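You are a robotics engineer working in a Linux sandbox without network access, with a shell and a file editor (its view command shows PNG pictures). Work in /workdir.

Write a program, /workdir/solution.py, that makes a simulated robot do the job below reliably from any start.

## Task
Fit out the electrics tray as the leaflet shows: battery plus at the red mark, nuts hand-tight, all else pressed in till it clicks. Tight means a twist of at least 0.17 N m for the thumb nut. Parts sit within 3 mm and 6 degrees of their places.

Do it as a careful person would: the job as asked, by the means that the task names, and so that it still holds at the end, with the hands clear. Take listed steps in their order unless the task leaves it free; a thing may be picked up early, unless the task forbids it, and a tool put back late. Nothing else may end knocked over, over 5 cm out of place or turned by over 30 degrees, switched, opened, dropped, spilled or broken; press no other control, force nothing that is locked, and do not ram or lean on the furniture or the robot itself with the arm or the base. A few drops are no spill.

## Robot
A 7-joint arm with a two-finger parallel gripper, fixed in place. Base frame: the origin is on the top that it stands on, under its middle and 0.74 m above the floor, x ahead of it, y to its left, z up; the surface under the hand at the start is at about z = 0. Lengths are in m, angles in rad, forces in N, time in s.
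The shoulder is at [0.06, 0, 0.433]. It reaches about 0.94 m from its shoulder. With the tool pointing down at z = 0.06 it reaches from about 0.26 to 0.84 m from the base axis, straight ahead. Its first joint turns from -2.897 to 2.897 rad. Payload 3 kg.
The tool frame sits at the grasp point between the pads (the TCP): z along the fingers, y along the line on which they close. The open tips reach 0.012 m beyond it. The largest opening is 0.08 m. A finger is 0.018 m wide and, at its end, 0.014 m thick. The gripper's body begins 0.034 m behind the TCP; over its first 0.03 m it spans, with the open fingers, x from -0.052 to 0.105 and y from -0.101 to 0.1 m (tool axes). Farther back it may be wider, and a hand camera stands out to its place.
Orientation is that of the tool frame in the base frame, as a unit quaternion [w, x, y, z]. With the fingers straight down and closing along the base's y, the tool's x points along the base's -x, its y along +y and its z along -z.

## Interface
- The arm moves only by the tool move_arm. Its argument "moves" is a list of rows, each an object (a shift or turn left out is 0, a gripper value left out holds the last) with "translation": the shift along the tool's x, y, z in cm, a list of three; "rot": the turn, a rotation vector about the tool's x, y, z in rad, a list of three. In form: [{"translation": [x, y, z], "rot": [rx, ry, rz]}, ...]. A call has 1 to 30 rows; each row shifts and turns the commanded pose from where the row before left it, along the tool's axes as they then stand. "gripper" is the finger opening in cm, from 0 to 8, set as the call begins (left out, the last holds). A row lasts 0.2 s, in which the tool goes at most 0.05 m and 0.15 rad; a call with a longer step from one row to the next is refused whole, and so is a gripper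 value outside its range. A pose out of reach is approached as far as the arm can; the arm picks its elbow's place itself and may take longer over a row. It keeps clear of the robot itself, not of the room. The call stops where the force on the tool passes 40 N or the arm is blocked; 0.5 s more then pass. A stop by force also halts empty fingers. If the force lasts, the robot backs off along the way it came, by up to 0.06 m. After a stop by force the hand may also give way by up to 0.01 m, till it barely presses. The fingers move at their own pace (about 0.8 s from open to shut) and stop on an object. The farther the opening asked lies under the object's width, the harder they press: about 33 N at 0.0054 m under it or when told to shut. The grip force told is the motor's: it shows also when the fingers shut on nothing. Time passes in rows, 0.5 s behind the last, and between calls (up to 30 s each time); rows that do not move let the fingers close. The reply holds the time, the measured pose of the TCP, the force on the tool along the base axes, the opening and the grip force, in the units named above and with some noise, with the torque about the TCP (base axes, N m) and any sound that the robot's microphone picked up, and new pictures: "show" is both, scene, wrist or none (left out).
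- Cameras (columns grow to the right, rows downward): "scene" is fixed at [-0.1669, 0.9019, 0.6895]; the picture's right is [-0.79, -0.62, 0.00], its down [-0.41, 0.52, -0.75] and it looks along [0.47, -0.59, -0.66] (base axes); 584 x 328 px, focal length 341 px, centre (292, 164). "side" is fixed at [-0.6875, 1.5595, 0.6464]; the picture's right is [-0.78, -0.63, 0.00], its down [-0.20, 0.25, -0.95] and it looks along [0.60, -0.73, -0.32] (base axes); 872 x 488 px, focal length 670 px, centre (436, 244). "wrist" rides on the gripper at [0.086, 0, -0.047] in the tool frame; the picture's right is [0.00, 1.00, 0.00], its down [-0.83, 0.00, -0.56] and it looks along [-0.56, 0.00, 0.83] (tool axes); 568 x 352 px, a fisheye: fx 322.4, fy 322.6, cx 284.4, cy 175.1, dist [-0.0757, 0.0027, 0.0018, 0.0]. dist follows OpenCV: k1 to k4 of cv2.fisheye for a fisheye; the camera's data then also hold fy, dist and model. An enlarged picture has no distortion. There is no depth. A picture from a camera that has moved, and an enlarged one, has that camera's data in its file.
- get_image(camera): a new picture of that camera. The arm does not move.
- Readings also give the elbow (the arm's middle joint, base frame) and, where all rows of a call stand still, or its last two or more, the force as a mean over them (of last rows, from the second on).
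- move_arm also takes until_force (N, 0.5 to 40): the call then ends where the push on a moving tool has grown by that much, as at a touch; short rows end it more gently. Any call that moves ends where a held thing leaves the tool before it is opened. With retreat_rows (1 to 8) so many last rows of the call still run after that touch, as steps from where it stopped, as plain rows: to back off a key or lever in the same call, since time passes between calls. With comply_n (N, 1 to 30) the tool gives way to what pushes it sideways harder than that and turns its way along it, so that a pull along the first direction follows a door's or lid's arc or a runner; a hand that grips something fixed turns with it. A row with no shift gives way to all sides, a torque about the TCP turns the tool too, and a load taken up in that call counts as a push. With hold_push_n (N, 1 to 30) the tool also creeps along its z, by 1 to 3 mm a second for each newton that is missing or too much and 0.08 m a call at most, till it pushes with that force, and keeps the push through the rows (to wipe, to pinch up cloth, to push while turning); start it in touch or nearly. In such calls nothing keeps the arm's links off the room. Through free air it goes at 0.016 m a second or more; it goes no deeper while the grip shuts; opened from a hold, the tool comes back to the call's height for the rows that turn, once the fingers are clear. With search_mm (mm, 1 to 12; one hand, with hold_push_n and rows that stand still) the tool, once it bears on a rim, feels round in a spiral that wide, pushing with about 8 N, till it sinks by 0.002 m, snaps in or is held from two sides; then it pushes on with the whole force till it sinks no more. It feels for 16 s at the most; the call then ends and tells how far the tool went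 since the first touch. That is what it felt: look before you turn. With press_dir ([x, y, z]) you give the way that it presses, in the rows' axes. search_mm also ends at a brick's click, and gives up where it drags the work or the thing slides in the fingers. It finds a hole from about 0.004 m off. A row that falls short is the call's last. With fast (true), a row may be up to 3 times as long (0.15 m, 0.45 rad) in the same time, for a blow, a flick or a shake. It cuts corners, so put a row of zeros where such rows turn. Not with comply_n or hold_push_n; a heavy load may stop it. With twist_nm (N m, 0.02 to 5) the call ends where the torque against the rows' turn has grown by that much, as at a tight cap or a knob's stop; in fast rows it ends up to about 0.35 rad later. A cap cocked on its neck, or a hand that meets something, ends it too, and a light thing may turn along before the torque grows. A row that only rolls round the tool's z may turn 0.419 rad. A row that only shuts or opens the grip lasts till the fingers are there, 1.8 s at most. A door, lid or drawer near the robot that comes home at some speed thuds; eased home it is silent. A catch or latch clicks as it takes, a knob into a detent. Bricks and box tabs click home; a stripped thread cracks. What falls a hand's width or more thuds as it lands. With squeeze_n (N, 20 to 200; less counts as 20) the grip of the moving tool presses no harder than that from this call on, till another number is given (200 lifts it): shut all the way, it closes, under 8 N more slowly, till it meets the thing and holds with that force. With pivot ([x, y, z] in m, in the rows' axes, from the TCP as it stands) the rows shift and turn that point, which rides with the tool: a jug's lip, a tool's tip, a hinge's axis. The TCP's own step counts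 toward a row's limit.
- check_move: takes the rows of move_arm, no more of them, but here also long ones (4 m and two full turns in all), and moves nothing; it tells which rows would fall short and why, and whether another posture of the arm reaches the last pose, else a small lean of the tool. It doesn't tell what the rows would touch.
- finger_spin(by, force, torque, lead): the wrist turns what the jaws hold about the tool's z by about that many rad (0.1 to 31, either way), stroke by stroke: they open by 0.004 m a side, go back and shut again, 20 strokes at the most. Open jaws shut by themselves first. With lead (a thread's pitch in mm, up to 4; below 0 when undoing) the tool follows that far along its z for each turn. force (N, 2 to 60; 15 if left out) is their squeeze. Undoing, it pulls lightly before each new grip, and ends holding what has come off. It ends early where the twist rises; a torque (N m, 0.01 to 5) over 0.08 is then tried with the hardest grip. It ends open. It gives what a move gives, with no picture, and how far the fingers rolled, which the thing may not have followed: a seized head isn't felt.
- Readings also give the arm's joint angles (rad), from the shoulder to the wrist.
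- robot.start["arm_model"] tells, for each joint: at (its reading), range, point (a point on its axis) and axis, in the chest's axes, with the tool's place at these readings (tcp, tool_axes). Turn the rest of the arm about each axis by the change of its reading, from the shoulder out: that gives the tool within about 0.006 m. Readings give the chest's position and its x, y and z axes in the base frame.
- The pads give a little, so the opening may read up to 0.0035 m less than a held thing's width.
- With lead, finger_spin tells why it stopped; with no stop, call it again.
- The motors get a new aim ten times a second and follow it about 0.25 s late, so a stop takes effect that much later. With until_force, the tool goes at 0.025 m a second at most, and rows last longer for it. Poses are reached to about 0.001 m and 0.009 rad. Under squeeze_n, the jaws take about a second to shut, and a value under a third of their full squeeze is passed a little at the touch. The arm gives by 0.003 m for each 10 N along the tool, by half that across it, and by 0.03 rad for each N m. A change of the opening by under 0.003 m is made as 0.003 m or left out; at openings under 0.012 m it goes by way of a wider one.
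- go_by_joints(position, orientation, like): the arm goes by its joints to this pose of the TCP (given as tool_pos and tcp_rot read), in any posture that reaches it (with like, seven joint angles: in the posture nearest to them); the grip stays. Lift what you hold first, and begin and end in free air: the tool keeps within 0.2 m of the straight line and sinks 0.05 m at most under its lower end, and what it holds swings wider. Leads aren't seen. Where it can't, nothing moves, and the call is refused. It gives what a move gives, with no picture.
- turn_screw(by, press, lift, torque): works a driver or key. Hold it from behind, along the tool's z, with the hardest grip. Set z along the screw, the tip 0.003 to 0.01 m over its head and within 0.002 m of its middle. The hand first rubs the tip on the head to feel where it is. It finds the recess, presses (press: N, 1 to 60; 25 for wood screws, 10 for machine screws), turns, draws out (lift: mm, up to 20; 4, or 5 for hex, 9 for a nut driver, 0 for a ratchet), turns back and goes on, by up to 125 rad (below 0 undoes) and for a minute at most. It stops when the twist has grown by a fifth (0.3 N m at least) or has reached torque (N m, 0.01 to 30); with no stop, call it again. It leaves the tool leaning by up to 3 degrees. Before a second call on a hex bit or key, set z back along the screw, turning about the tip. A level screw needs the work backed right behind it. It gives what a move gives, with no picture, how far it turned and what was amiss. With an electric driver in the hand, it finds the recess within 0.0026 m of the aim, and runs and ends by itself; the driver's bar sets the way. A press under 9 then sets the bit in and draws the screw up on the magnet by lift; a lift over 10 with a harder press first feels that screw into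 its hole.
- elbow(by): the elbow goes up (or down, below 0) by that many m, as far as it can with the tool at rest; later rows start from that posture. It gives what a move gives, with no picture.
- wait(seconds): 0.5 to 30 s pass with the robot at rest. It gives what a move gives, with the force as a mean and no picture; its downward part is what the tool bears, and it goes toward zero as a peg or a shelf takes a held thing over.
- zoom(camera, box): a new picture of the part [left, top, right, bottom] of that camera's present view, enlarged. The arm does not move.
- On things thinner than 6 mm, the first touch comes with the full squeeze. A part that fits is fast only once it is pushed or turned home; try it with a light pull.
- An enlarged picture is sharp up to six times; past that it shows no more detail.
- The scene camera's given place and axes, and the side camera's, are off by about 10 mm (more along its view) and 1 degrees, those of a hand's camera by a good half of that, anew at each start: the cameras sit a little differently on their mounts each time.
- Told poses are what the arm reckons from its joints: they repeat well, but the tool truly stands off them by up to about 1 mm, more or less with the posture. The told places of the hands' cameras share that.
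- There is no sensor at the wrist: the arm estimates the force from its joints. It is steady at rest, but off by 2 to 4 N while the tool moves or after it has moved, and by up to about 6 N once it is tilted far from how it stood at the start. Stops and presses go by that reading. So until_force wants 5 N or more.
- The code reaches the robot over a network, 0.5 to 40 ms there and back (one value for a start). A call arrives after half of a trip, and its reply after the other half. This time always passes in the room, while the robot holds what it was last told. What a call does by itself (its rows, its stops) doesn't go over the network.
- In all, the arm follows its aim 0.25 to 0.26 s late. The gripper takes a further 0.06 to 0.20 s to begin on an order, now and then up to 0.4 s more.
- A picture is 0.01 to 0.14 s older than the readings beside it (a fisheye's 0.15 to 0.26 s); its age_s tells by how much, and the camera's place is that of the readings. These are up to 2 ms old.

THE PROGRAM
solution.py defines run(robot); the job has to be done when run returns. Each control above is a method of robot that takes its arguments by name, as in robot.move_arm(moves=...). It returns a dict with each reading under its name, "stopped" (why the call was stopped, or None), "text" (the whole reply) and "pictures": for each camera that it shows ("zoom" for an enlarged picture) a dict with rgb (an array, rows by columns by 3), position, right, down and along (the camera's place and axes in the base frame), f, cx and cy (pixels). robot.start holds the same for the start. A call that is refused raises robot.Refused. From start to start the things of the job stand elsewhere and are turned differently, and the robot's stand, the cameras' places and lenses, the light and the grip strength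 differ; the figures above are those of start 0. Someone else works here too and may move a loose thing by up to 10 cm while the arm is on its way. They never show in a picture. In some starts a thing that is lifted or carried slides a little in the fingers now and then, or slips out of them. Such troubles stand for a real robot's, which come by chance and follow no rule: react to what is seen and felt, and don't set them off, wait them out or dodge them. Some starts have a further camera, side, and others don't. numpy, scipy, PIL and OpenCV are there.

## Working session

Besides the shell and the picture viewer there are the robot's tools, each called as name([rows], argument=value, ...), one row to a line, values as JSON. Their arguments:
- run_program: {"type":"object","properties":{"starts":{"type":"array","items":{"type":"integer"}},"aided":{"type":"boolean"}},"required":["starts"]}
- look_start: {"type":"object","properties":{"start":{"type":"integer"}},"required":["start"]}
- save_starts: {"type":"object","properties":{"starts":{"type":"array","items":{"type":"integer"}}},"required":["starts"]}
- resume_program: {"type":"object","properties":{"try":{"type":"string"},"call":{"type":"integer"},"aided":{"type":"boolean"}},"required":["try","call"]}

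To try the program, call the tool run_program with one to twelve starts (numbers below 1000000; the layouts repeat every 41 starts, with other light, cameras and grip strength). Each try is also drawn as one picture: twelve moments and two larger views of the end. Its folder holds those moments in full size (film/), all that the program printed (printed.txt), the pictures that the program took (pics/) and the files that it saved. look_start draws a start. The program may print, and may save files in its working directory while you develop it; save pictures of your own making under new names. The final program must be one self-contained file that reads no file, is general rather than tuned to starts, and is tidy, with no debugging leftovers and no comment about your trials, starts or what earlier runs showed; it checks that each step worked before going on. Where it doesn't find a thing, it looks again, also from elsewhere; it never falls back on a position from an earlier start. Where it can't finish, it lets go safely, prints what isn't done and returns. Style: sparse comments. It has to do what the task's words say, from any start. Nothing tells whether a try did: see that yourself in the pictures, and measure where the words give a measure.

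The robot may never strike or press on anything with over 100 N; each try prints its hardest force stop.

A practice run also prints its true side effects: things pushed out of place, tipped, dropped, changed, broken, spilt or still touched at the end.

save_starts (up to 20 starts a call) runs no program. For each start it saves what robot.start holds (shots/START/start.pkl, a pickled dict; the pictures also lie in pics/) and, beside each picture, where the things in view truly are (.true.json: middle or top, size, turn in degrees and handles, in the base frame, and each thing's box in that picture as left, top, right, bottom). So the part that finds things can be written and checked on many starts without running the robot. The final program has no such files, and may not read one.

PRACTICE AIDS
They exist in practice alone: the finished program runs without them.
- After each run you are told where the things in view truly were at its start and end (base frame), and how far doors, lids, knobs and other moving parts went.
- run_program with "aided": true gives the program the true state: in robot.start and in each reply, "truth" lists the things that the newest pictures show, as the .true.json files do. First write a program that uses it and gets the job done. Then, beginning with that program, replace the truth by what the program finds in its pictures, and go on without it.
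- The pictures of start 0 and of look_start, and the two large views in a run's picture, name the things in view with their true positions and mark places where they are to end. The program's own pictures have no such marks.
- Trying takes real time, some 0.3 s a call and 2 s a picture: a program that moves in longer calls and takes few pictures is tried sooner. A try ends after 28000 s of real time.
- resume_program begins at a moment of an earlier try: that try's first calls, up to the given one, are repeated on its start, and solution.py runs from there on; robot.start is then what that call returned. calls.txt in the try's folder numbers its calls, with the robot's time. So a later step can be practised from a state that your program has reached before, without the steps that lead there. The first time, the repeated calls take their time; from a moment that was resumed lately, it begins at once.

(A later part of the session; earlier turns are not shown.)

```bash
cd /workdir; wc -l src/*; cat dev/build.sh; cat src/10_geometry.py src/20_arm.py
```

```text
   178 src/10_geometry.py
   209 src/20_arm.py
   376 src/30_seeing.py
   129 src/40_bench.py
   127 src/45_parts.py
   185 src/47_search.py
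   256 src/50_station.py
   138 src/60_planning.py
   309 src/62_planner.py
   162 src/70_lookout.py
   430 src/80_fitter.py
    11 src/90_run.py
  2510 total
#!/bin/bash
# build.sh [extra files]: src/*.py + extras -> solution.py
cd /workdir; cat src/[0-9]*.py "$@" > solution.py; python3 -c "import ast;ast.parse(open('solution.py').read())"
"""Fits out the electrics tray.

Lengths are in mm. Places are in the board's frame: its origin is on the table
under the middle of the tray, X runs to the right and Y towards the leaflet.
A part's origin is the middle of its foot, with z up as it is fitted.
"""
import itertools

import cv2
import numpy as np
from scipy.sparse.csgraph import dijkstra
from scipy.spatial.transform import Rotation

PI = np.pi
EYE = np.eye(3)
UP = EYE[2]
DOWN = np.diag([-1.0, 1.0, -1.0])
CORNERS = np.array(list(itertools.product((-1.0, 1.0), repeat=3)))


class Trouble(Exception):
    pass


# ---------------------------------------------------------------- geometry

def rot(axis, angle):
    angle = np.asarray(angle, float)
    R = np.zeros(angle.shape + (3, 3))
    i, j = (axis + 1) % 3, (axis + 2) % 3
    R[..., axis, axis] = 1
    R[..., i, i] = R[..., j, j] = np.cos(angle)
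    R[..., j, i] = np.sin(angle)
    R[..., i, j] = -np.sin(angle)
    return R


def spin(vector):
    return Rotation.from_rotvec(vector).as_matrix()


def spin_of(R):
    return Rotation.from_matrix(R).as_rotvec()


def pose(p=(0, 0, 0), R=EYE):
    p, R = np.asarray(p, float), np.asarray(R, float)
    T = np.zeros(np.broadcast_shapes(p.shape[:-1], R.shape[:-2]) + (4, 4))
    T[..., :3, :3], T[..., :3, 3], T[..., 3, 3] = R, p, 1
    return T


def inv(T):
    R = np.swapaxes(T[..., :3, :3], -1, -2)
    return pose(-(R @ T[..., :3, 3:])[..., 0], R)


def carry(T, points):
    return np.asarray(points, float) @ np.swapaxes(T[..., :3, :3], -1, -2) + T[..., None, :3, 3]


def shifted(T, by):
    return pose(T[..., :3, 3] + by, T[..., :3, :3])


def moved(T, x, centre=np.zeros(3)):
    """T shifted by x[:3] and turned by x[3:] about one of its own points."""
    R = spin(x[3:6]) @ T[:3, :3]
    return pose(T[:3, 3] + x[:3] + (T[:3, :3] - R) @ centre, R)


def norm(v):
    return np.sqrt((np.asarray(v) ** 2).sum(-1))


def unit(v):
    return v / np.maximum(norm(v), 1e-9)[..., None]


def angle_between(a, b):
    return np.arccos(np.clip((a * b).sum(-1), -1, 1))


def around(n):
    return np.arange(n) * 2 * PI / n


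class Boxes:
    """Oriented boxes: poses T and half sizes h."""

    def __init__(self, T=(), h=()):
        self.T = np.reshape(T, (-1, 4, 4))
        self.h = np.reshape(h, (-1, 3))

    @staticmethod
    def span(x, y, z):
        lo, hi = np.transpose([x, y, z])
        return Boxes(pose((lo + hi) / 2), abs(hi - lo) / 2)

    @staticmethod
    def block(w, d, z, x=0, y=0):
        return Boxes.span((x - w / 2, x + w / 2), (y - d / 2, y + d / 2), z)

    @staticmethod
    def drum(d, z, x=0, y=0):
        T = pose((x, y, np.mean(z)), rot(2, around(8)[:4]))
        return Boxes(T, [(d / 2, d / 4.83, (z[1] - z[0]) / 2)] * 4)

    def __add__(self, other):
        return Boxes(np.r_[self.T, other.T], np.r_[self.h, other.h])

    def at(self, T):
        return Boxes(T @ self.T, self.h)

    def corners(self):
        return carry(self.T, CORNERS * self.h[:, None]).reshape(-1, 3)

    def local(self, points):
        R, c = self.T[:, :3, :3], self.T[:, :3, 3]
        flat = np.reshape(points, (-1, 3)) @ R.transpose(1, 0, 2).reshape(3, -1)
        return flat.reshape(np.shape(points)[:-1] + c.shape) - np.einsum('nij,ni->nj', R, c)

    def distance(self, points):
        return norm(np.maximum(abs(self.local(points)) - self.h, 0))

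    def near(self, point, reach):
        keep = self.distance(point) < reach
        return Boxes(self.T[keep], self.h[keep])

    def hide(self, points, eye, shrink=0.25):
        """Whether the sight line from each point to the eye passes through a box."""
        a = self.local(points)
        d = self.local(eye) - a
        d = np.where(abs(d) < 1e-9, 1e-9, d)
        h = np.maximum(self.h - shrink, 0.05)
        lo, hi = (-h - a) / d, (h - a) / d
        enter, leave = np.minimum(lo, hi).max(-1), np.maximum(lo, hi).min(-1)
        return ((enter < leave) & (leave > 0) & (enter < 1)).any(-1)


def separation(Ta, ha, Tb, hb):
    """The widest gap between pairs of boxes over their separating axes."""
    At = Ta[:, :3, :3].transpose(0, 2, 1)
    R = At @ Tb[:, :3, :3]
    t = (At @ (Tb[:, :3, 3:] - Ta[:, :3, 3:]))[..., 0]
    A = abs(R)
    gap = np.maximum((abs(t) - ha - (A * hb[:, None]).sum(2)).max(1),
                     (abs((R * t[..., None]).sum(1)) - hb - (A * ha[..., None]).sum(1)).max(1))
    for i, j in itertools.product(range(3), repeat=2):
        a, b, c, d = (i + 1) % 3, (i + 2) % 3, (j + 1) % 3, (j + 2) % 3
        length = np.sqrt(np.maximum(1 - R[:, i, j] ** 2, 1e-12))
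        g = (abs(t[:, b] * R[:, a, j] - t[:, a] * R[:, b, j])
             - ha[:, a] * A[:, b, j] - ha[:, b] * A[:, a, j] - hb[:, c] * A[:, i, d] - hb[:, d] * A[:, i, c])
        gap = np.where(length > 0.03, np.maximum(gap, g / length), gap)
    return gap


def clearance(movers, poses, obstacles, cap=12.0):
    """Gap of each moving box to the obstacles at each pose, up to cap."""
    poses = np.reshape(poses, (-1, 4, 4))
    gaps = np.full((len(poses), len(movers.h)), float(cap))
    if not gaps.size or not len(obstacles.h):
        return gaps
    for first in range(0, len(poses), 500):
        T = poses[first:first + 500, None] @ movers.T
        for m, h in enumerate(movers.h):
            centres = T[:, m, :3, 3]
            middle = centres.mean(0)
            close = obstacles.near(middle, norm(centres - middle).max() + norm(h) + cap)
            if not len(close.h):
                continue
            k, n = np.nonzero(close.distance(centres) < norm(h) + cap)
            if len(k):
                gap = separation(T[k, m], np.tile(h, (len(k), 1)), close.T[n], close.h[n])
                np.minimum.at(gaps[:, m], first + k, gap)
    return gaps


# ---------------------------------------------------------------- the arm

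TIP = 12.0
HAND = (Boxes.span((-21, 21), (-102, 102), (-70, -35))
        + Boxes.span((-31, 31), (-102, 102), (-118, -70))
        + Boxes.span((-46, 46), (-46, 46), (-165, -112))
        + Boxes.span((-54.5, -20), (-22, 22), (-87, -48.7))
        + Boxes(pose((92.5, 0, -69), rot(1, -0.598)), (13.5, 16, 12.8))
        + Boxes(pose((55, 0, -90), rot(1, -0.45)), (36, 14, 11)))


def fingers(shut, opening):
    """The room that the fingers take up between two openings; the tips come first."""
    a, b = shut / 2, opening / 2
    boxes = Boxes()
    for x, inner, outer, z in ((9, 0, 14, (-9, TIP)), (10, 2, 21, (-20, -9)), (10.5, 4, 27, (-36, -20))):
        for side in (-1, 1):
            boxes += Boxes.span((-x, x), (side * (a + inner), side * (b + outer)), z)
    return boxes


def tool(yaw, tilt=0.0):
    """Fingers down; a positive tilt lifts the camera."""
    return rot(2, yaw) @ rot(1, tilt) @ DOWN


class Joints:
    UPPER = np.array([82.5, 0, 316])
    FORE = np.array([-82.5, 0, 384])
    WRIST = np.array([-88.0, 0, 207])

    def __init__(self, start):
        self.lo, self.hi = np.transpose(start['arm_model']['range'])
        self.shoulder = np.array(start['chest position']) * 1000 + (60, 0, 0)

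    def chain(self, q):
        q = np.moveaxis(np.asarray(q, float), -1, 0)
        R3 = rot(2, q[0]) @ rot(1, q[1]) @ rot(2, q[2])
        R4 = R3 @ rot(1, q[3])
        R6 = R4 @ rot(2, q[4]) @ rot(1, q[5])
        elbow = self.shoulder + R3 @ self.UPPER
        wrist = elbow + R4 @ self.FORE
        return elbow, wrist, R4, R6, pose(wrist + R6 @ self.WRIST, R6 @ rot(2, q[6]))

    def forward(self, q):
        return self.chain(q)[-1]

    def balls(self, q):
        """Spheres round the forearm and the wrist."""
        elbow, wrist, R4, R6, _ = self.chain(q)
        centres = [elbow] + [wrist - R4[..., 2] * d for d in (300, 220, 150, 80)]
        centres += [wrist + R6 @ v for v in ((0, -45, 0), (0, 45, 0), (-88, 0, 0), (-88, 0, -35))]
        return np.stack(centres, -2), np.array([85, 70, 68, 78, 88, 60, 60, 55, 50])

    def postures(self, T):
        """All joint settings that reach T, sampled along the last joint."""
        q7 = np.linspace(self.lo[6], self.hi[6], 360)
        R6 = T[:3, :3] @ rot(2, -q7)
        v = T[:3, 3] - R6 @ self.WRIST - self.shoulder
        a, b = norm(self.UPPER), norm(self.FORE)
        with np.errstate(invalid='ignore'):
            q4 = np.arccos(((v * v).sum(1) - a * a - b * b) / (2 * a * b))
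            q4 += np.arccos(self.UPPER @ self.FORE / a / b)
            w = rot(1, -q4) @ self.UPPER + self.FORE
            v6 = np.einsum('nji,nj->ni', R6, v)
            q5 = np.arcsin(-v6[:, 1] / w[:, 0])
        q5 = np.stack([q5, np.sign(q5) * PI - q5])
        q6 = (np.arctan2(w[:, 0] * np.cos(q5), w[:, 2]) - np.arctan2(v6[:, 0], v6[:, 2]) + 2) % (2 * PI) - 2
        R3 = R6 @ rot(1, -q6) @ rot(2, -q5) @ rot(1, -q4)
        k = np.array([1, -1])[:, None, None]
        q = np.stack(np.broadcast_arrays(
            np.arctan2(k * R3[..., 1, 2], k * R3[..., 0, 2]), k * np.arccos(np.clip(R3[..., 2, 2], -1, 1)),
            np.arctan2(k * R3[..., 2, 1], -k * R3[..., 2, 0]), q4, q5, q6, q7), -1).reshape(-1, 7)
        return q[self.slack(q) > 0.04]

    def slack(self, q):
        return np.minimum(q - self.lo, self.hi - q).min(-1)

    def strain(self, q):
        tight = np.maximum(0.25 - np.minimum(q - self.lo, self.hi - q), 0)
        return (0.3 * q[..., 2] ** 2 + (np.sin(q[..., 1]) * np.sin(q[..., 2])) ** 2 + 0.06 * q[..., 4] ** 2
                + 20 * (tight ** 2).sum(-1) + 4 * np.maximum(0.8 - q[..., 3], 0))

    def follow(self, q, T):
        """The posture that the arm slides into from q on a short straight way to T."""
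        q = np.array(q, float)
        for _ in range(25):
            F = self.forward(q + np.r_[np.zeros((1, 7)), 1e-4 * np.eye(7)])
            F = np.r_[F, T[None]]
            d = np.c_[(F[1:, :3, 3] - F[0, :3, 3]) / 300, spin_of(F[1:, :3, :3] @ F[0, :3, :3].T)]
            J, error = d[:7].T / 1e-4, d[7]
            if norm(error) < 3e-4:
                return q
            step = J.T @ np.linalg.solve(J @ J.T + 1e-4 * np.eye(6), error)
            q += step * min(1, 0.2 / abs(step).max())
        return None


class Arm:
    """The robot's controls, with poses in the board's frame."""

    def __init__(self, robot):
        self.robot = robot
        self.joints = Joints(robot.start)
        self.base = np.eye(4)
        self.sounds = []
        self.read(robot.start)
        self.aim = self.told

    @property
    def clicked(self):
        return any('snap' in sound or 'click' in sound for sound in self.sounds)

    def read(self, reply):
        w, x, y, z = reply['tcp_rot']
        self.told = pose(np.array(reply['tool_pos']) * 1000, Rotation.from_quat([x, y, z, w]).as_matrix())
        self.q = np.array(reply['joint angles'])
        self.width = reply['grip_width'] * 1000
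        self.text = reply['text']
        self.stopped = bool(reply['stopped'])
        self.sounds += [line[6:] for line in self.text.split('\n') if line.startswith('heard:')]

    @property
    def T(self):
        return self.base @ self.told

    @property
    def goal(self):
        return self.base @ self.aim

    def rows(self, T, step, turn=0.14):
        move = inv(self.goal) @ T
        twist = spin_of(move[:3, :3])
        n = int(max(1, np.ceil(norm(move[:3, 3]) / step), np.ceil(norm(twist) / turn)))
        return [{'translation': (spin(-twist * i / n) @ move[:3, 3] / n / 10).tolist(),
                 'rot': (twist / n).tolist()} for i in range(n)]

    def line(self, T, step=40.0, **options):
        """Moves straight to T and tells whether it got there without a stop."""
        rows = self.rows(T, step)
        for first in range(0, len(rows), 30):
            self.read(self.robot.move_arm(moves=rows[first:first + 30], **options))
            if self.stopped or 'commanded pose' in self.text or 'fell short' in self.text:
                self.aim = self.told
                return False
        self.aim = inv(self.base) @ T
        if 'hold_push_n' in options or norm(self.aim[:3, 3] - self.told[:3, 3]) > 14:
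            self.aim = self.told
            return False
        return True

    def nudge(self, by, step=40.0, **options):
        return self.line(shifted(self.goal, by), step, **options)

    def feel(self, T, force=6.0, step=1.5):
        """Moves to T till something is in the way; returns how far it is left short."""
        for _ in range(4):
            before = self.T[:3, 3]
            if self.line(T, step, until_force=force):
                return 0.0
            short = norm(T[:3, 3] - self.T[:3, 3])
            if short < 2.5 or norm(self.T[:3, 3] - before) < 1.2 or not self.stopped:
                break
        return short

    def approach(self, T, way, gap):
        """Comes to gap short of T in stages that take out the arm's own error; returns the pose to aim for."""
        bias = np.zeros(6)
        for far in gap + np.array([6, 3.5, 1.5, 0]):
            if self.feel(moved(shifted(T, way * far), bias), 7, 4) > 1.5:
                return None
            miss = T[:3, 3] - self.T[:3, 3]
            miss = np.r_[miss - way * (miss @ way), spin_of(T[:3, :3] @ self.T[:3, :3].T)]
            if norm(miss[:3]) < 0.35 and norm(miss[3:]) < 0.006:
                break
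            bias += 0.8 * miss
        return moved(T, bias)

    def grip(self, opening):
        self.read(self.robot.move_arm(moves=[{}], gripper=float(np.clip(opening, 0, 80)) / 10))

    def twirl(self, angle, torque):
        """Screws down what is between the fingers; returns how far they rolled and whether the torque was reached."""
        reply = self.robot.finger_spin(by=angle, torque=torque, lead=1)
        self.read(reply)
        self.aim = self.told
        return reply['fingers rolled'], 'the twist at the wrist rose' in self.text

    def rest(self, seconds=0.5):
        self.read(self.robot.wait(seconds=seconds))

    def swing(self, q, T=None, depth=0):
        """Goes by the joints; a refused way is taken in halves."""
        target = self.joints.forward(q) if T is None else inv(self.base) @ T
        x, y, z, w = Rotation.from_matrix(target[:3, :3]).as_quat().tolist()
        try:
            self.read(self.robot.go_by_joints(position=(target[:3, 3] / 1000).tolist(), orientation=[w, x, y, z],
                                              like=np.asarray(q).tolist()))
        except self.robot.Refused as refusal:
            if depth > 2:
                raise Trouble('the arm found no way: %s' % refusal)
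            self.swing((self.q + q) / 2, None, depth + 1)
            return self.swing(q, T, depth + 1)
        self.aim = target
        if self.stopped or norm(target[:3, 3] - self.told[:3, 3]) > 6:
            self.aim = self.told
            raise Trouble('the arm was stopped on its way')
```

```bash
cd /workdir; cat src/30_seeing.py src/40_bench.py
```

```text
# ---------------------------------------------------------------- seeing

class Shape:
    """Sample points on the edges and faces of boxes and turned solids.

    Toned samples have the thing's own colour, the others its accent. A face counts as an edge of area / girth.
    Marks, such as lettering, tell poses apart but are too fine to fit a pose to."""
    CREASE, SMOOTH, FLAT, MARK, FACE = range(5)

    def __init__(self, step, girth=0):
        self.step, self.girth = step, girth
        self.solids = Boxes()
        self.p, self.t, self.n1, self.n2, self.out = (np.zeros((0, 3)) for _ in range(5))
        self.kind, self.toned, self.weight, self.fillet = (np.zeros(0) for _ in range(4))

    def add(self, p, **columns):
        self.p = np.r_[self.p, p]
        for name, value in columns.items():
            old = getattr(self, name)
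            setattr(self, name, np.r_[old, np.broadcast_to(value, (len(p),) + old.shape[1:])])

    def edge(self, a, b, n1, n2, out, kind, toned, weight=1.0, fillet=0.0):
        length = norm(b - a)
        n = max(1, int(round(length / self.step)))
        self.add(a + np.outer((np.arange(n) + 0.5) / n, b - a), t=unit(b - a), n1=n1, n2=n2, out=out,
                 kind=kind, toned=toned, weight=weight * length / n, fillet=fillet)

    def face(self, points, normals, area, toned):
        if self.girth:
            self.add(points, t=UP, n1=normals, n2=normals, out=normals, kind=self.FACE, toned=toned,
                     weight=area / self.girth / len(points), fillet=0)

    def spaced(self, length):
        n = max(1, int(length / self.step / 1.3))
        return ((np.arange(n) + 0.5) / n - 0.5) * length

    def box(self, w, d, z, x=0, y=0, toned=True, weight=1.0, fillet=0.0, faces=True):
        box = Boxes.block(w, d, z, x, y)
        c, h = box.T[0, :3, 3], box.h[0] - fillet
        for k, s1, s2 in itertools.product(range(3), (-1, 1), (-1, 1)):
            n1, n2 = s1 * EYE[(k + 1) % 3], s2 * EYE[(k + 2) % 3]
            if h[k] > 0.8:
                middle, half = c + (n1 + n2) * h, EYE[k] * h
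                self.edge(middle - half, middle + half, n1, n2, unit(n1 + n2), self.CREASE, toned, weight, fillet)
        for k, side in itertools.product(range(3), (-1, 1)):
            a, b = 2 * box.h[0, [(k + 1) % 3, (k + 2) % 3]]
            if faces and min(a, b) > 3:
                points = np.roll(grid([side * box.h[0, k]], self.spaced(a), self.spaced(b)), k, 1)
                self.face(c + points, side * EYE[k], a * b * weight, toned)
        self.solids += Boxes(box.T, box.h - 1.1 * fillet)
        return self

    def patch(self, w, h, centre, across=EYE[0], normal=UP, toned=True):
        u, v, c = np.array(across, float), np.cross(normal, across), np.array(centre, float)
        for out, far, side in ((u, w, v * h), (-u, w, v * h), (v, h, u * w), (-v, h, u * w)):
            self.edge(c + (out * far - side) / 2, c + (out * far + side) / 2, normal, normal, out, self.FLAT, toned)
        return self

    def strokes(self, a, b, along, normal, count, weight):
        self.add(np.linspace(a, b, count), t=along, n1=normal, n2=normal, out=np.cross(along, normal),
                 kind=self.MARK, toned=False, weight=2 * weight / count, fillet=0)
        return self

    def circle(self, r, z, x, y, n1, n2, kind, toned, weight=1.0):
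        a = around(max(12, int(2 * PI * r / self.step)))
        radial = np.c_[np.cos(a), np.sin(a), 0 * a]
        n1, n2 = (radial * n[0] + UP * n[1] for n in (n1, n2))
        self.add(radial * r + (x, y, z), t=np.cross(UP, radial), n1=n1, n2=n2,
                 out=radial if kind == self.FLAT else unit(n1 + n2), kind=kind, toned=toned,
                 weight=weight * 2 * PI * r / len(a), fillet=0)

    def ring(self, d, z, x=0, y=0, facing=1, toned=False, weight=1.0):
        self.circle(d / 2, z, x, y, (0, facing), (0, facing), self.FLAT, toned, weight)
        return self

    def turned(self, profile, x=0, y=0, toned=True):
        """A solid of revolution; the profile lists (diameter, z) from the foot up."""
        rz = np.array(profile, float) / (2, 1)
        normals = [(0, -1)] + [unit(np.array([v[1], -v[0]])) for v in np.diff(rz, axis=0)] + [(0, 1)]
        for i, (r, z) in enumerate(rz):
            self.circle(r, z, x, y, normals[i], normals[i + 1], self.CREASE, toned)
        for (r, z0), (r1, z1) in zip(rz, rz[1:]):
            if r == r1:
                self.solids += Boxes.drum(1.84 * r, (z0, z1), x, y)
                for a in around(32):
                    n, n1, n2 = rot(2, a + np.array([0, -PI / 32, PI / 32]))[:, :, 0]
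                    self.edge(n * r + (x, y, z0), n * r + (x, y, z1), n1, n2, n, self.SMOOTH, toned)
                radial = rot(2, around(10))[:, :, 0]
                for z in self.spaced(z1 - z0) + (z0 + z1) / 2:
                    self.face(radial * r + (x, y, z), radial, 2 * PI * r * (z1 - z0) / len(self.spaced(z1 - z0)), toned)
        for (r, z), facing in ((rz[0], -UP), (rz[-1], UP)):
            self.face(rot(2, around(6))[:, :, 0] * 0.7 * r + (x, y, z), facing, PI * r * r, toned)
        return self

    def seen_from(self, eye):
        """Which samples show from the eye (or from each of several), and which lie on the outline."""
        sight = eye[..., None, :] - self.p
        a, b = (sight * self.n1).sum(-1) > 0, (sight * self.n2).sum(-1) > 0
        shown = np.where(self.kind == self.SMOOTH, a != b, a | b)
        index = np.nonzero(shown)
        eyes = np.broadcast_to(eye[..., None, :], sight.shape)[index]
        shown[index] = ~self.solids.hide(self.p[index[-1]], eyes)
        return shown, (a != b) | (self.kind == self.FLAT)


def sample(image, uv):
    uv = uv.astype(np.float32)
    flat = uv.reshape(len(uv), -1, 2)
    return cv2.remap(image, flat, None, cv2.INTER_LINEAR, borderMode=cv2.BORDER_REPLICATE).reshape(
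        uv.shape[:-1] + image.shape[2:])


class View:
    """Enlarged wrist pictures from one place, joined into one pinhole picture."""

    def __init__(self, pictures, told, opening):
        first = pictures[0]
        self.told, self.opening = told, opening
        axes = Rotation.from_matrix(np.transpose([first['right'], first['down'], first['along']])).as_matrix()
        self.mount = pose(np.array(first['position']) * 1000, axes)
        self.f = min(p['f'] for p in pictures)
        frames = np.array([(np.array([[0, 0], p['rgb'].shape[1::-1]]) - (p['cx'], p['cy'])) / p['f']
                           for p in pictures]) * self.f
        corner = frames[:, 0].min(0)
        size = tuple(int(v) for v in np.round(frames[:, 1].max(0) - corner))
        self.c = -corner - 0.5
        total, weight = np.zeros(size[::-1] + (3,), np.float32), np.zeros(size[::-1], np.float32)
        for p, frame in zip(pictures, frames):
            k = self.f / p['f']
            M = np.c_[np.eye(2) * k, frame[0] - corner + 0.5 * k - 0.5]
            ramps = [np.minimum(np.arange(n) + 1, n - np.arange(n)) for n in p['rgb'].shape[:2]]
            w = cv2.warpAffine(np.outer(*ramps).astype(np.float32), M, size)
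            total += cv2.warpAffine(p['rgb'], M, size, borderMode=cv2.BORDER_REPLICATE) * w[..., None]
            weight += w
        self.valid = (weight > 0).astype(np.uint8)
        self.rgb = (total / np.maximum(weight, 1e-6)[..., None] + 0.5).astype(np.uint8)
        self.T, self.middle = self.mount, None
        self.blockers = Boxes()
        self.gains = np.ones(3, np.float32)

    @property
    def eye(self):
        return self.T[:3, 3]

    def pixel(self, points):
        """Pixels of points that are given in the camera's frame."""
        return points[..., :2] / np.maximum(points[..., 2:], 1) * self.f + self.c

    def project(self, points):
        return self.pixel(carry(inv(self.T), points))

    def holds(self, uv):
        size = np.array(self.valid.shape[::-1])
        i = np.clip(uv, 0, size - 1).astype(int)
        return ((uv > 2) & (uv < size - 3)).all(-1) & (self.valid[i[..., 1], i[..., 0]] > 0)

    def on_level(self, uv, z):
        rays = np.c_[(np.reshape(uv, (-1, 2)) - self.c) / self.f, np.ones(np.size(uv) // 2)] @ self.T[:3, :3].T
        return self.eye + rays * ((z - self.eye[2]) / rays[:, 2])[:, None]

    def plan(self, xs, ys, z):
        """The picture laid flat on the level z, and where it is valid."""
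        X, Y = np.meshgrid(xs, ys)
        uv = self.project(np.stack([X, Y, np.broadcast_to(z, X.shape)], -1))
        return sample(self.rgb, uv), self.holds(uv)


HUES = {'red': [(1, 0.55, -0.24)],
        'orange': [(1.6, -0.15, -0.55), (-1, -0.55, 0.3)],
        'yellow': [(-1.5, -1, -0.3), (1, 0, 0.15), (-3, 0, 0.55)],
        'brass': [(-0.6, -1.3, -0.5), (-2, 0, 0.75), (2, 0, 0)],
        'green': [(-0.8, -0.5, -0.25), (-1, 0, -0.08)],
        'blue': [(-0.6, 0.7, -0.22)]}


def tone(rgb, colour):
    """Above zero where a white-balanced picture has the colour."""
    if colour == 'bright':
        return np.log(rgb.max(-1) + 14)
    level = np.log(rgb + (16 if colour in HUES else 4))
    u, v = level[..., 0] - level[..., 1], level[..., 2] - level[..., 1]
    if colour in HUES:
        return np.clip(np.min([a * u + b * v + c for a, b, c in HUES[colour]], 0), -0.35, 0.6)
    grey = np.maximum(1.6 * (0.14 - np.hypot(u, v)), -0.45)
    return grey if colour == 'grey' else np.maximum(grey, 0.6 * np.minimum(3.5 - level[..., 0], 0.5))


def belief(tones):
    return np.clip(0.5 + tones * 5, 0, 1)


class Patch:
    """The piece of a view round one thing, at a fixed number of mm to a pixel."""
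    BINS, FINE = 8, 2048

    def __init__(self, view, centre, radius, colour, grain=0.3, blockers=Boxes(), accent='grey'):
        self.view = view
        self.blockers = view.blockers + blockers
        middle = carry(inv(view.T), [centre])[0]
        scale = middle[2] / view.f / grain
        scale = scale if scale < 0.9 else 1.0
        half = radius * view.f * norm(middle) / middle[2] ** 2
        size = view.rgb.shape[1::-1]
        lo = np.clip(view.pixel(middle) - half, 0, np.subtract(size, 40)).astype(int)
        hi = np.maximum(np.clip(view.pixel(middle) + half, 0, size).astype(int), lo + 40)
        rgb = view.rgb[lo[1]:hi[1], lo[0]:hi[0]] * view.gains
        rgb = cv2.GaussianBlur(cv2.resize(rgb, None, fx=scale, fy=scale, interpolation=cv2.INTER_AREA), (0, 0), 0.7)
        self.f, self.c = view.f * scale, (view.c + 0.5 - lo) * scale - 0.5
        self.grain = middle[2] / self.f
        tones = tone(rgb, colour)
        self.image = np.dstack([(v * self.FINE).astype(np.int16) for v in (np.log(rgb + 14), tones)])
        self.beliefs = np.dstack([(belief(v) * 255).astype(np.uint8) for v in (tone(rgb, accent), tones)])
        self.maps = {}

    def pixel(self, points):
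        return points[..., :2] / np.maximum(points[..., 2:], 1) * self.f + self.c

    def outline(self, shape, M, index, rim):
        """Camera-frame points, outward picture normals and weights of samples; M takes the shape to the camera."""
        R = np.swapaxes(M[..., :3, :3], -1, -2)
        p, t, out = shape.p[index] @ R + M[..., None, :3, 3], shape.t[index] @ R, shape.out[index] @ R
        across = np.cross(t, unit(p))
        n = unit(across) * np.where((across * out).sum(-1) < 0, -1, 1)[..., None]
        lit = 0.35 + 0.65 * np.maximum(out @ self.view.T[2, :3], 0)
        weight = np.where(shape.kind[index] == shape.FACE, abs((out * unit(p)).sum(-1)) * lit,
                          norm(across) * np.where(rim & (shape.toned[index] > 0), 1, 0.5))
        p = p + np.where(rim[..., None], n, out) * shape.fillet[index][:, None]
        return p, unit(n[..., :2]), weight * shape.weight[index]

    def showing(self, shape, M, faces):
        shown, rim = shape.seen_from(inv(M)[:3, 3])
        index = np.nonzero(shown & ((shape.kind == shape.FACE) == faces))[0]
        p, n, weight = self.outline(shape, M, index, rim[index])
        uv = self.pixel(p)
        keep = ((uv > 1) & (uv < np.array(self.image.shape[1::-1]) - 2)).all(-1) & self.view.holds(self.view.pixel(p))
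        if len(self.blockers.h) and len(p):
            keep &= ~self.blockers.hide(carry(self.view.T, p), self.view.eye, 0.4)
        return index[keep], p[keep], n[keep], weight[keep], rim[index][keep]

    def marks(self, shape, M, reach):
        """For each edge sample that shows, the nearest good edge along its normal."""
        index, p, n, weight, rim = self.showing(shape, M, False)
        if len(index) < 2:
            return None
        span = max(1, int(round(reach / self.grain)))
        s = np.arange(-span - 2, span + 3)
        line = self.pixel(p)[:, None] + n[:, None] * s[:, None]
        along = n[:, None, ::-1] * (1, -1)
        profile = np.mean([sample(self.image, line + along * k) for k in (-1.5, 0, 1.5)], 0) / self.FINE
        slope = (profile[:, 2:] - profile[:, :-2]) / 2
        plain, toned = norm(slope[..., :3]), -slope[..., 3]
        signed = (rim & (shape.toned[index] > 0))[:, None]
        strength = np.where(signed, np.maximum(0.4 * plain + toned, 0), plain)
        left, mid, right = strength[:, :-2], strength[:, 1:-1], strength[:, 2:]
        quality = mid ** 2 / (mid ** 2 + 0.03 ** 2) * ((mid >= left) & (mid >= right))
        best = (quality * np.sqrt(mid / mid.max(1, keepdims=True).clip(1e-6))
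                * np.exp(-0.7 * (s[2:-2] / span) ** 2)).argmax(1)
        a, b, c, quality = (v[np.arange(len(p)), best] for v in (left, mid, right, quality))
        offset = s[2:-2][best] + np.clip(0.5 * (c - a) / np.maximum(2 * b - a - c, 1e-6), -0.5, 0.5)
        return dict(p=carry(inv(M), p), n=n, at=(self.pixel(p) * n).sum(1) + offset, mm=p[:, 2] / self.f,
                    offset=offset, quality=quality, weight=weight, firm=shape.kind[index] != shape.MARK)

    def edges(self, r):
        """Maps of edges by direction, spread over r pixels: plain ones, and ones where the tone falls."""
        gx, gy = (cv2.Sobel(self.image, cv2.CV_32F, *d, scale=0.125 / self.FINE) for d in ((1, 0), (0, 1)))
        disc = cv2.getStructuringElement(cv2.MORPH_ELLIPSE, (2 * r + 1, 2 * r + 1))

        def layer(e, energy, faint):
            m = (e / (energy + 1e-6)) ** 4 * e / (e + faint ** 2)
            m = cv2.GaussianBlur(cv2.dilate(cv2.GaussianBlur(m, (0, 0), 0.8), disc), (0, 0), 0.6 * r)
            return (m * 250 + 0.5).astype(np.uint8)

        ways = rot(2, around(2 * self.BINS))[:, :2, 0].astype(np.float32)
        xx, xy, yy = ((a[..., :3] * b[..., :3]).sum(2) for a, b in ((gx, gx), (gx, gy), (gy, gy)))
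        plain = [layer(c * c * xx + 2 * c * s * xy + s * s * yy, xx + yy, 0.04) for c, s in ways[:self.BINS]]
        gx, gy = gx[..., 3].copy(), gy[..., 3].copy()
        return plain, [layer(np.maximum(-c * gx - s * gy, 0) ** 2, gx ** 2 + gy ** 2, 0.06) for c, s in ways]

    def evidence(self, slack):
        """Maps, in hundredths, for plain edges, for the outline and for colours; slack is the leeway in mm."""
        if slack not in self.maps:
            r = max(1, int(round(slack / self.grain * 0.6)))
            plain, toned = self.edges(r)
            dull, busy = (np.mean(maps, 0, np.float32) for maps in (plain, toned))
            layers = itertools.chain(
                (0.4 * (m - 0.5 * dull) - 15 for m in plain * 2),
                (0.2 * (m - 0.5 * dull) + 0.32 * (t - 0.5 * busy) - 20 for m, t in zip(plain * 2, toned)),
                (m * (80 / 255) - 35 for m in cv2.GaussianBlur(self.beliefs, (0, 0), 0.6 * r).transpose(2, 0, 1)))
            uv = np.indices(dull.shape, np.float32)[::-1].transpose(1, 2, 0)
            valid = self.view.holds((uv - self.c) * self.view.f / self.f + self.view.c)
            valid[[0, -1]] = valid[:, [0, -1]] = False
            self.maps = {slack: np.array([np.rint(m * valid).astype(np.int8) for m in layers])}
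        return self.maps[slack]

    def sweep(self, shape, poses, shifts, slack):
        """The evidence for every pose at every shift."""
        if len(poses) > 120:
            return np.concatenate([self.sweep(shape, half, shifts, slack) for half in np.array_split(poses, 2)])
        maps = self.evidence(slack)
        _, rows, columns = maps.shape
        M = inv(self.view.T) @ poses
        shown, rim = shape.seen_from(inv(M)[:, :3, 3])
        p, n, weight = self.outline(shape, M, slice(None), rim)
        toned = shape.toned > 0
        layer = np.round(np.arctan2(n[..., 1], n[..., 0]) * self.BINS / PI).astype(int) % (2 * self.BINS)
        layer = np.where(shape.kind == shape.FACE, 4 * self.BINS + toned, layer + 2 * self.BINS * (rim & toned))
        owner = np.nonzero(shown)[0]
        x, y, z = np.ascontiguousarray(p[shown].T, np.float32)
        layer, weight = (layer[shown] * rows * columns).astype(np.int32), weight[shown] / 100
        scores = np.zeros((len(poses), len(shifts)), np.float32)
        for j, (dx, dy, dz) in enumerate((shifts @ self.view.T[:3, :3]).astype(np.float32)):
            k = np.float32(self.f) / (z + dz)
            u = np.clip((x + dx) * k + np.float32(self.c[0] + 0.5), 0, columns - 1).astype(np.int32)
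            v = np.clip((y + dy) * k + np.float32(self.c[1] + 0.5), 0, rows - 1).astype(np.int32)
            scores[:, j] = np.bincount(owner, maps.take(layer + v * columns + u) * weight, len(poses))
        return scores


def align(shape, patches, place, spread, reaches, x=None):
    """Adjusts the numbers x, each expected within its spread, till the shape's edges meet the pictures'.

    place(x) gives the shape's pose in each patch's camera frame."""
    spread = np.array(spread, float)
    x = np.zeros(len(spread)) if x is None else np.array(x, float)
    for reach in reaches:
        found = [(i, patch, patch.marks(shape, M, reach)) for i, (patch, M) in enumerate(zip(patches, place(x)))]
        found = [item for item in found if item[2]]
        if not found:
            break

        def misses(x):
            M = place(x)
            return np.concatenate([((patch.pixel(carry(M[i], m['p'])) * m['n']).sum(1) - m['at']) * m['mm']
                                   for i, patch, m in found])

        trust = np.concatenate([m['quality'] * m['weight'] * m['firm'] for _, _, m in found]) / 8
        r = misses(x)
        J = np.transpose([(misses(x + d) - r) * 1e3 for d in np.diag(spread * 1e-3)])
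        step = np.zeros(len(x))
        for sigma in np.maximum(reach * np.array([1, 0.5, 0.35, 0.25]), 0.12):
            w = trust / sigma ** 2 / (1 + ((r + J @ step) / sigma) ** 2) ** 1.5
            step = np.linalg.solve(J.T * w @ J + np.eye(len(x)), -(J.T * w @ r) - x / spread)
        x = x + step * spread
    return x


def fit(shape, patches, T, spread, reaches, centre=np.zeros(3)):
    cameras = inv(np.array([patch.view.T for patch in patches]))
    return moved(T, align(shape, patches, lambda x: cameras @ moved(T, x, centre), spread, reaches), centre)


def support(shape, patches, T):
    """How much of the shape the pictures confirm at this pose, and how much of it should show."""
    good = due = 0.0
    for patch in patches:
        M = inv(patch.view.T) @ T
        m = patch.marks(shape, M, 0.9)
        if m:
            good += (m['weight'] * m['quality'] / (1 + (m['offset'] * m['mm'] / 0.6) ** 4)).sum()
            due += m['weight'].sum()
        index, p, _, weight, _ = patch.showing(shape, M, True)
        if len(index):
            beliefs = sample(patch.beliefs, patch.pixel(p)[:, None])[:, 0] / 255
            good += weight @ np.where(shape.toned[index], beliefs[:, 1], beliefs[:, 0])
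            due += weight.sum()
    return good, due


def grid(*axes):
    return np.array(list(itertools.product(*axes)), float)


def steps(reach, step):
    return np.arange(-round(reach / step), round(reach / step) + 1) * step


# ---------------------------------------------------------------- the bench

BOARD_TOP, PLATE_TOP = 9.0, 25.0
FUSE_SOCKETS = [(-108 + 20 * i, -48, 12.1, 26.1, 35) for i in range(6)]
SOCKETS = FUSE_SOCKETS + [(-100, 4, 37.2, 31.2, 40.6), (-35, 4, 37.2, 31.2, 40.6),
                          (95, -40, 29.1, 29.1, 37), (95, 58, 37.1, 21.1, 37)]
ROUND_SOCKET = (30, 4, 36, 40.5)
STUDS = [(-115, 67), (25, 67)]
STUD_TOP = 131.0
LABELS = [(x, -77, 16.5, 12.6) for x, *_ in FUSE_SOCKETS] + [(-120, 42, 22.4, 22.4)]
HOLDERS = ([(180 + 31 * i, -10, 13.8, 28, 18.2) for i in range(6)]
           + [(190, 50, 39.8, 33.8, 22.7), (255, 50, 39.8, 33.8, 22.7), (205, 115, 39.8, 23.8, 17), (300, 115, 32, 32, 17)])
ROUND_HOLDER = (320, 50, 38, 22.7)
RESTS = [(x, 40, 5.7, 30, 15.5) for x in (-310, -220)]
RAIL = (0, 156, 719.5, 7.7, 19.4)


def walls(x, y, w, d, top, foot, thick=3.0):
    boxes = Boxes()
    for s in (-0.5, 0.5):
        boxes += Boxes.block(thick, d, (foot, top), x + s * (w - thick), y)
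        boxes += Boxes.block(w, thick, (foot, top), x, y + s * (d - thick))
    return boxes


def round_wall(x, y, d, top, foot):
    R = rot(2, around(12))
    return Boxes(pose(R[:, :, 0] * (d / 2 - 1.5) + (x, y, (top + foot) / 2), R), [(1.5, d / 7.5, (top - foot) / 2)] * 12)


GROUND = (Boxes.span((-570, 600), (-355, 445), (-40, 0))
          + Boxes.span((-360, 360), (-110, 160), (-5, BOARD_TOP))
          + Boxes.block(290, 200, (0, 18)) + Boxes.block(280, 190, (0, PLATE_TOP)))
NESTS = sum([walls(*s, PLATE_TOP) for s in SOCKETS] + [walls(*h, BOARD_TOP) for h in HOLDERS]
            + [Boxes.block(6, 30, (PLATE_TOP, 33), -58 + s, -48) for s in (-61, 61)]
            + [Boxes.block(w, d, (0, top), x, y) for x, y, w, d, top in RESTS + [RAIL]],
            walls(-45, 58, 122, 47, 49, PLATE_TOP)
            + round_wall(*ROUND_SOCKET, PLATE_TOP) + round_wall(*ROUND_HOLDER, BOARD_TOP))
FITTINGS = sum([Boxes.block(6, 6, (PLATE_TOP, STUD_TOP), *s) for s in STUDS], NESTS)
ROOM = (Boxes(pose((0, 333.5, 119), rot(0, -0.524)), (213, 30, 156))
        + Boxes.span((-900, 900), (440, 600), (0, 1500)) + Boxes.span((600, 1100), (-360, 440), (0, 130)))
STAND = (Boxes.span((-260, 144), (-131, 216), (66, 98)) + Boxes.drum(190, (98, 250), 40, 0)
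         + Boxes.drum(170, (250, 520), 60, 0) + Boxes.block(90, 90, (66, 1200), -170, 170))


def tray_shape(step):
    shape = Shape(step)
    for x, y, w, d, top in SOCKETS:
        shape.box(w, d, (PLATE_TOP, top), x, y)
    x, y, d, top = ROUND_SOCKET
    shape.turned([(d, PLATE_TOP), (d, top)], x, y)
    for x, y, w, d in LABELS:
        shape.patch(w, d, (x, y, PLATE_TOP))
    return shape


def bench_shape():
    shape = tray_shape(6).box(719.5, 269.3, (0, BOARD_TOP), 0, 25.2, toned=False)
    for x, y, w, d, top in HOLDERS[:-1] + RESTS + [RAIL, (0, 0, 289.7, 199.7, 17.9)]:
        shape.box(w, d, (BOARD_TOP, top), x, y, toned=False)
    return shape


TRAY, ROUGH_TRAY, BENCH = tray_shape(4), tray_shape(9), bench_shape()
TRAY_MIDDLE = np.array([-10, -10, 30.0])
TRAY_CORNERS = np.array(list(itertools.product((-140, 130), (-95, 80), [30.0])))


def white_balance(views):
    bare = np.r_[grid(range(20, 66, 4), range(-85, -35, 4), [PLATE_TOP]), grid(range(60, 130, 4), range(-10, 20, 4), [PLATE_TOP])]
    grey = np.median([np.median(sample(view.rgb, view.project(bare)[:, None])[:, 0], 0) for view in views], 0)
    return (grey[1] / grey).astype(np.float32)


def tray_candidates(view, count=2):
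    """Likely poses of the tray in a view from high above, best first."""
    grain = 4.0
    centre = view.on_level(np.array(view.rgb.shape[1::-1]) / 2, 20)[0]
    xs, ys = centre[0] + steps(700, grain), centre[1] + steps(700, grain)
    rgb, valid = view.plan(xs, ys, 30)
    image = tone(rgb.astype(np.float32), 'bright')
    image[~valid] = np.median(image[valid])
    image = cv2.GaussianBlur(image, (0, 0), 1.0)
    model = np.ones((440, 440), np.float32)
    model[120:320, 75:365] = 0
    x, y, d, _ = ROUND_SOCKET
    cv2.circle(model, (220 + x, 220 + y), 17, 1.6, 3)
    for level, thickness, marks in ((1.6, 3, SOCKETS), (1.3, -1, LABELS)):
        for x, y, w, d, *_ in marks:
            a, b = (np.round(220 + np.array([x, y]) + s * np.array([w - 2, d - 2]) / 2).astype(int) for s in (-1, 1))
            cv2.rectangle(model, tuple(a.tolist()), tuple(b.tolist()), level, thickness)
    model = cv2.GaussianBlur(model, (0, 0), grain)
    X, Y = np.meshgrid(*[steps(184, grain)] * 2)
    found = []
    for yaw in around(120):
        uv = np.stack([X, Y], -1) @ rot(2, yaw)[:2, :2]
        mask = (abs(uv) < (157, 110)).all(-1)
        template = sample(model, uv + 220)
        template = ((template - template[mask].mean()) * mask).astype(np.float32)
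        mask = mask.astype(np.float32)
        total, squares = (cv2.matchTemplate(v, mask, cv2.TM_CCORR) for v in (image, image ** 2))
        spread = np.sqrt(np.maximum(squares - total ** 2 / mask.sum(), 0.03 * mask.sum()))
        score = cv2.matchTemplate(image, template, cv2.TM_CCORR) / spread / np.linalg.norm(template)
        i, j = np.unravel_index(score.argmax(), score.shape)
        found.append((score[i, j], pose((xs[j + len(X) // 2], ys[i + len(X) // 2], 0), rot(2, yaw))))
    best = []
    for score, T in sorted(found, key=lambda item: -item[0]):
        if all(abs(T - other)[:3, :3].max() > 0.3 for _, other in best):
            best.append((score, T))
    return [T for _, T in best[:count]]


def tray_in(view, T, reach=21, blockers=Boxes()):
    """The tray's pose near T in one view, and the share of its edges that the picture confirms."""
    centre = carry(T, [TRAY_MIDDLE])[0]
    patch = Patch(view, centre, 170, 'bright', 0.5, blockers)
    sight = unit(centre - view.eye)
    for slack, far, turn in ((3, reach, 0.06), (1.5, 3, 0.015)):
        poses = np.array([moved(T, np.r_[sight * depth, 0, 0, yaw], TRAY_MIDDLE)
                          for yaw in steps(turn, slack / 150) for depth in steps(far * 0.8, 2 * slack)])
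        shifts = grid(steps(far, slack), steps(far, slack), [0])
        scores = patch.sweep(ROUGH_TRAY, poses, shifts, slack)
        i, j = np.unravel_index(scores.argmax(), scores.shape)
        T = shifted(poses[i], shifts[j])
    T = fit(TRAY, [patch], T, [8, 8, 8, 0.02, 0.02, 0.02], (2.5, 1.5, 1, 0.6), TRAY_MIDDLE)
    good, due = support(TRAY, [patch], T)
    return T, good / max(due, 300)
```

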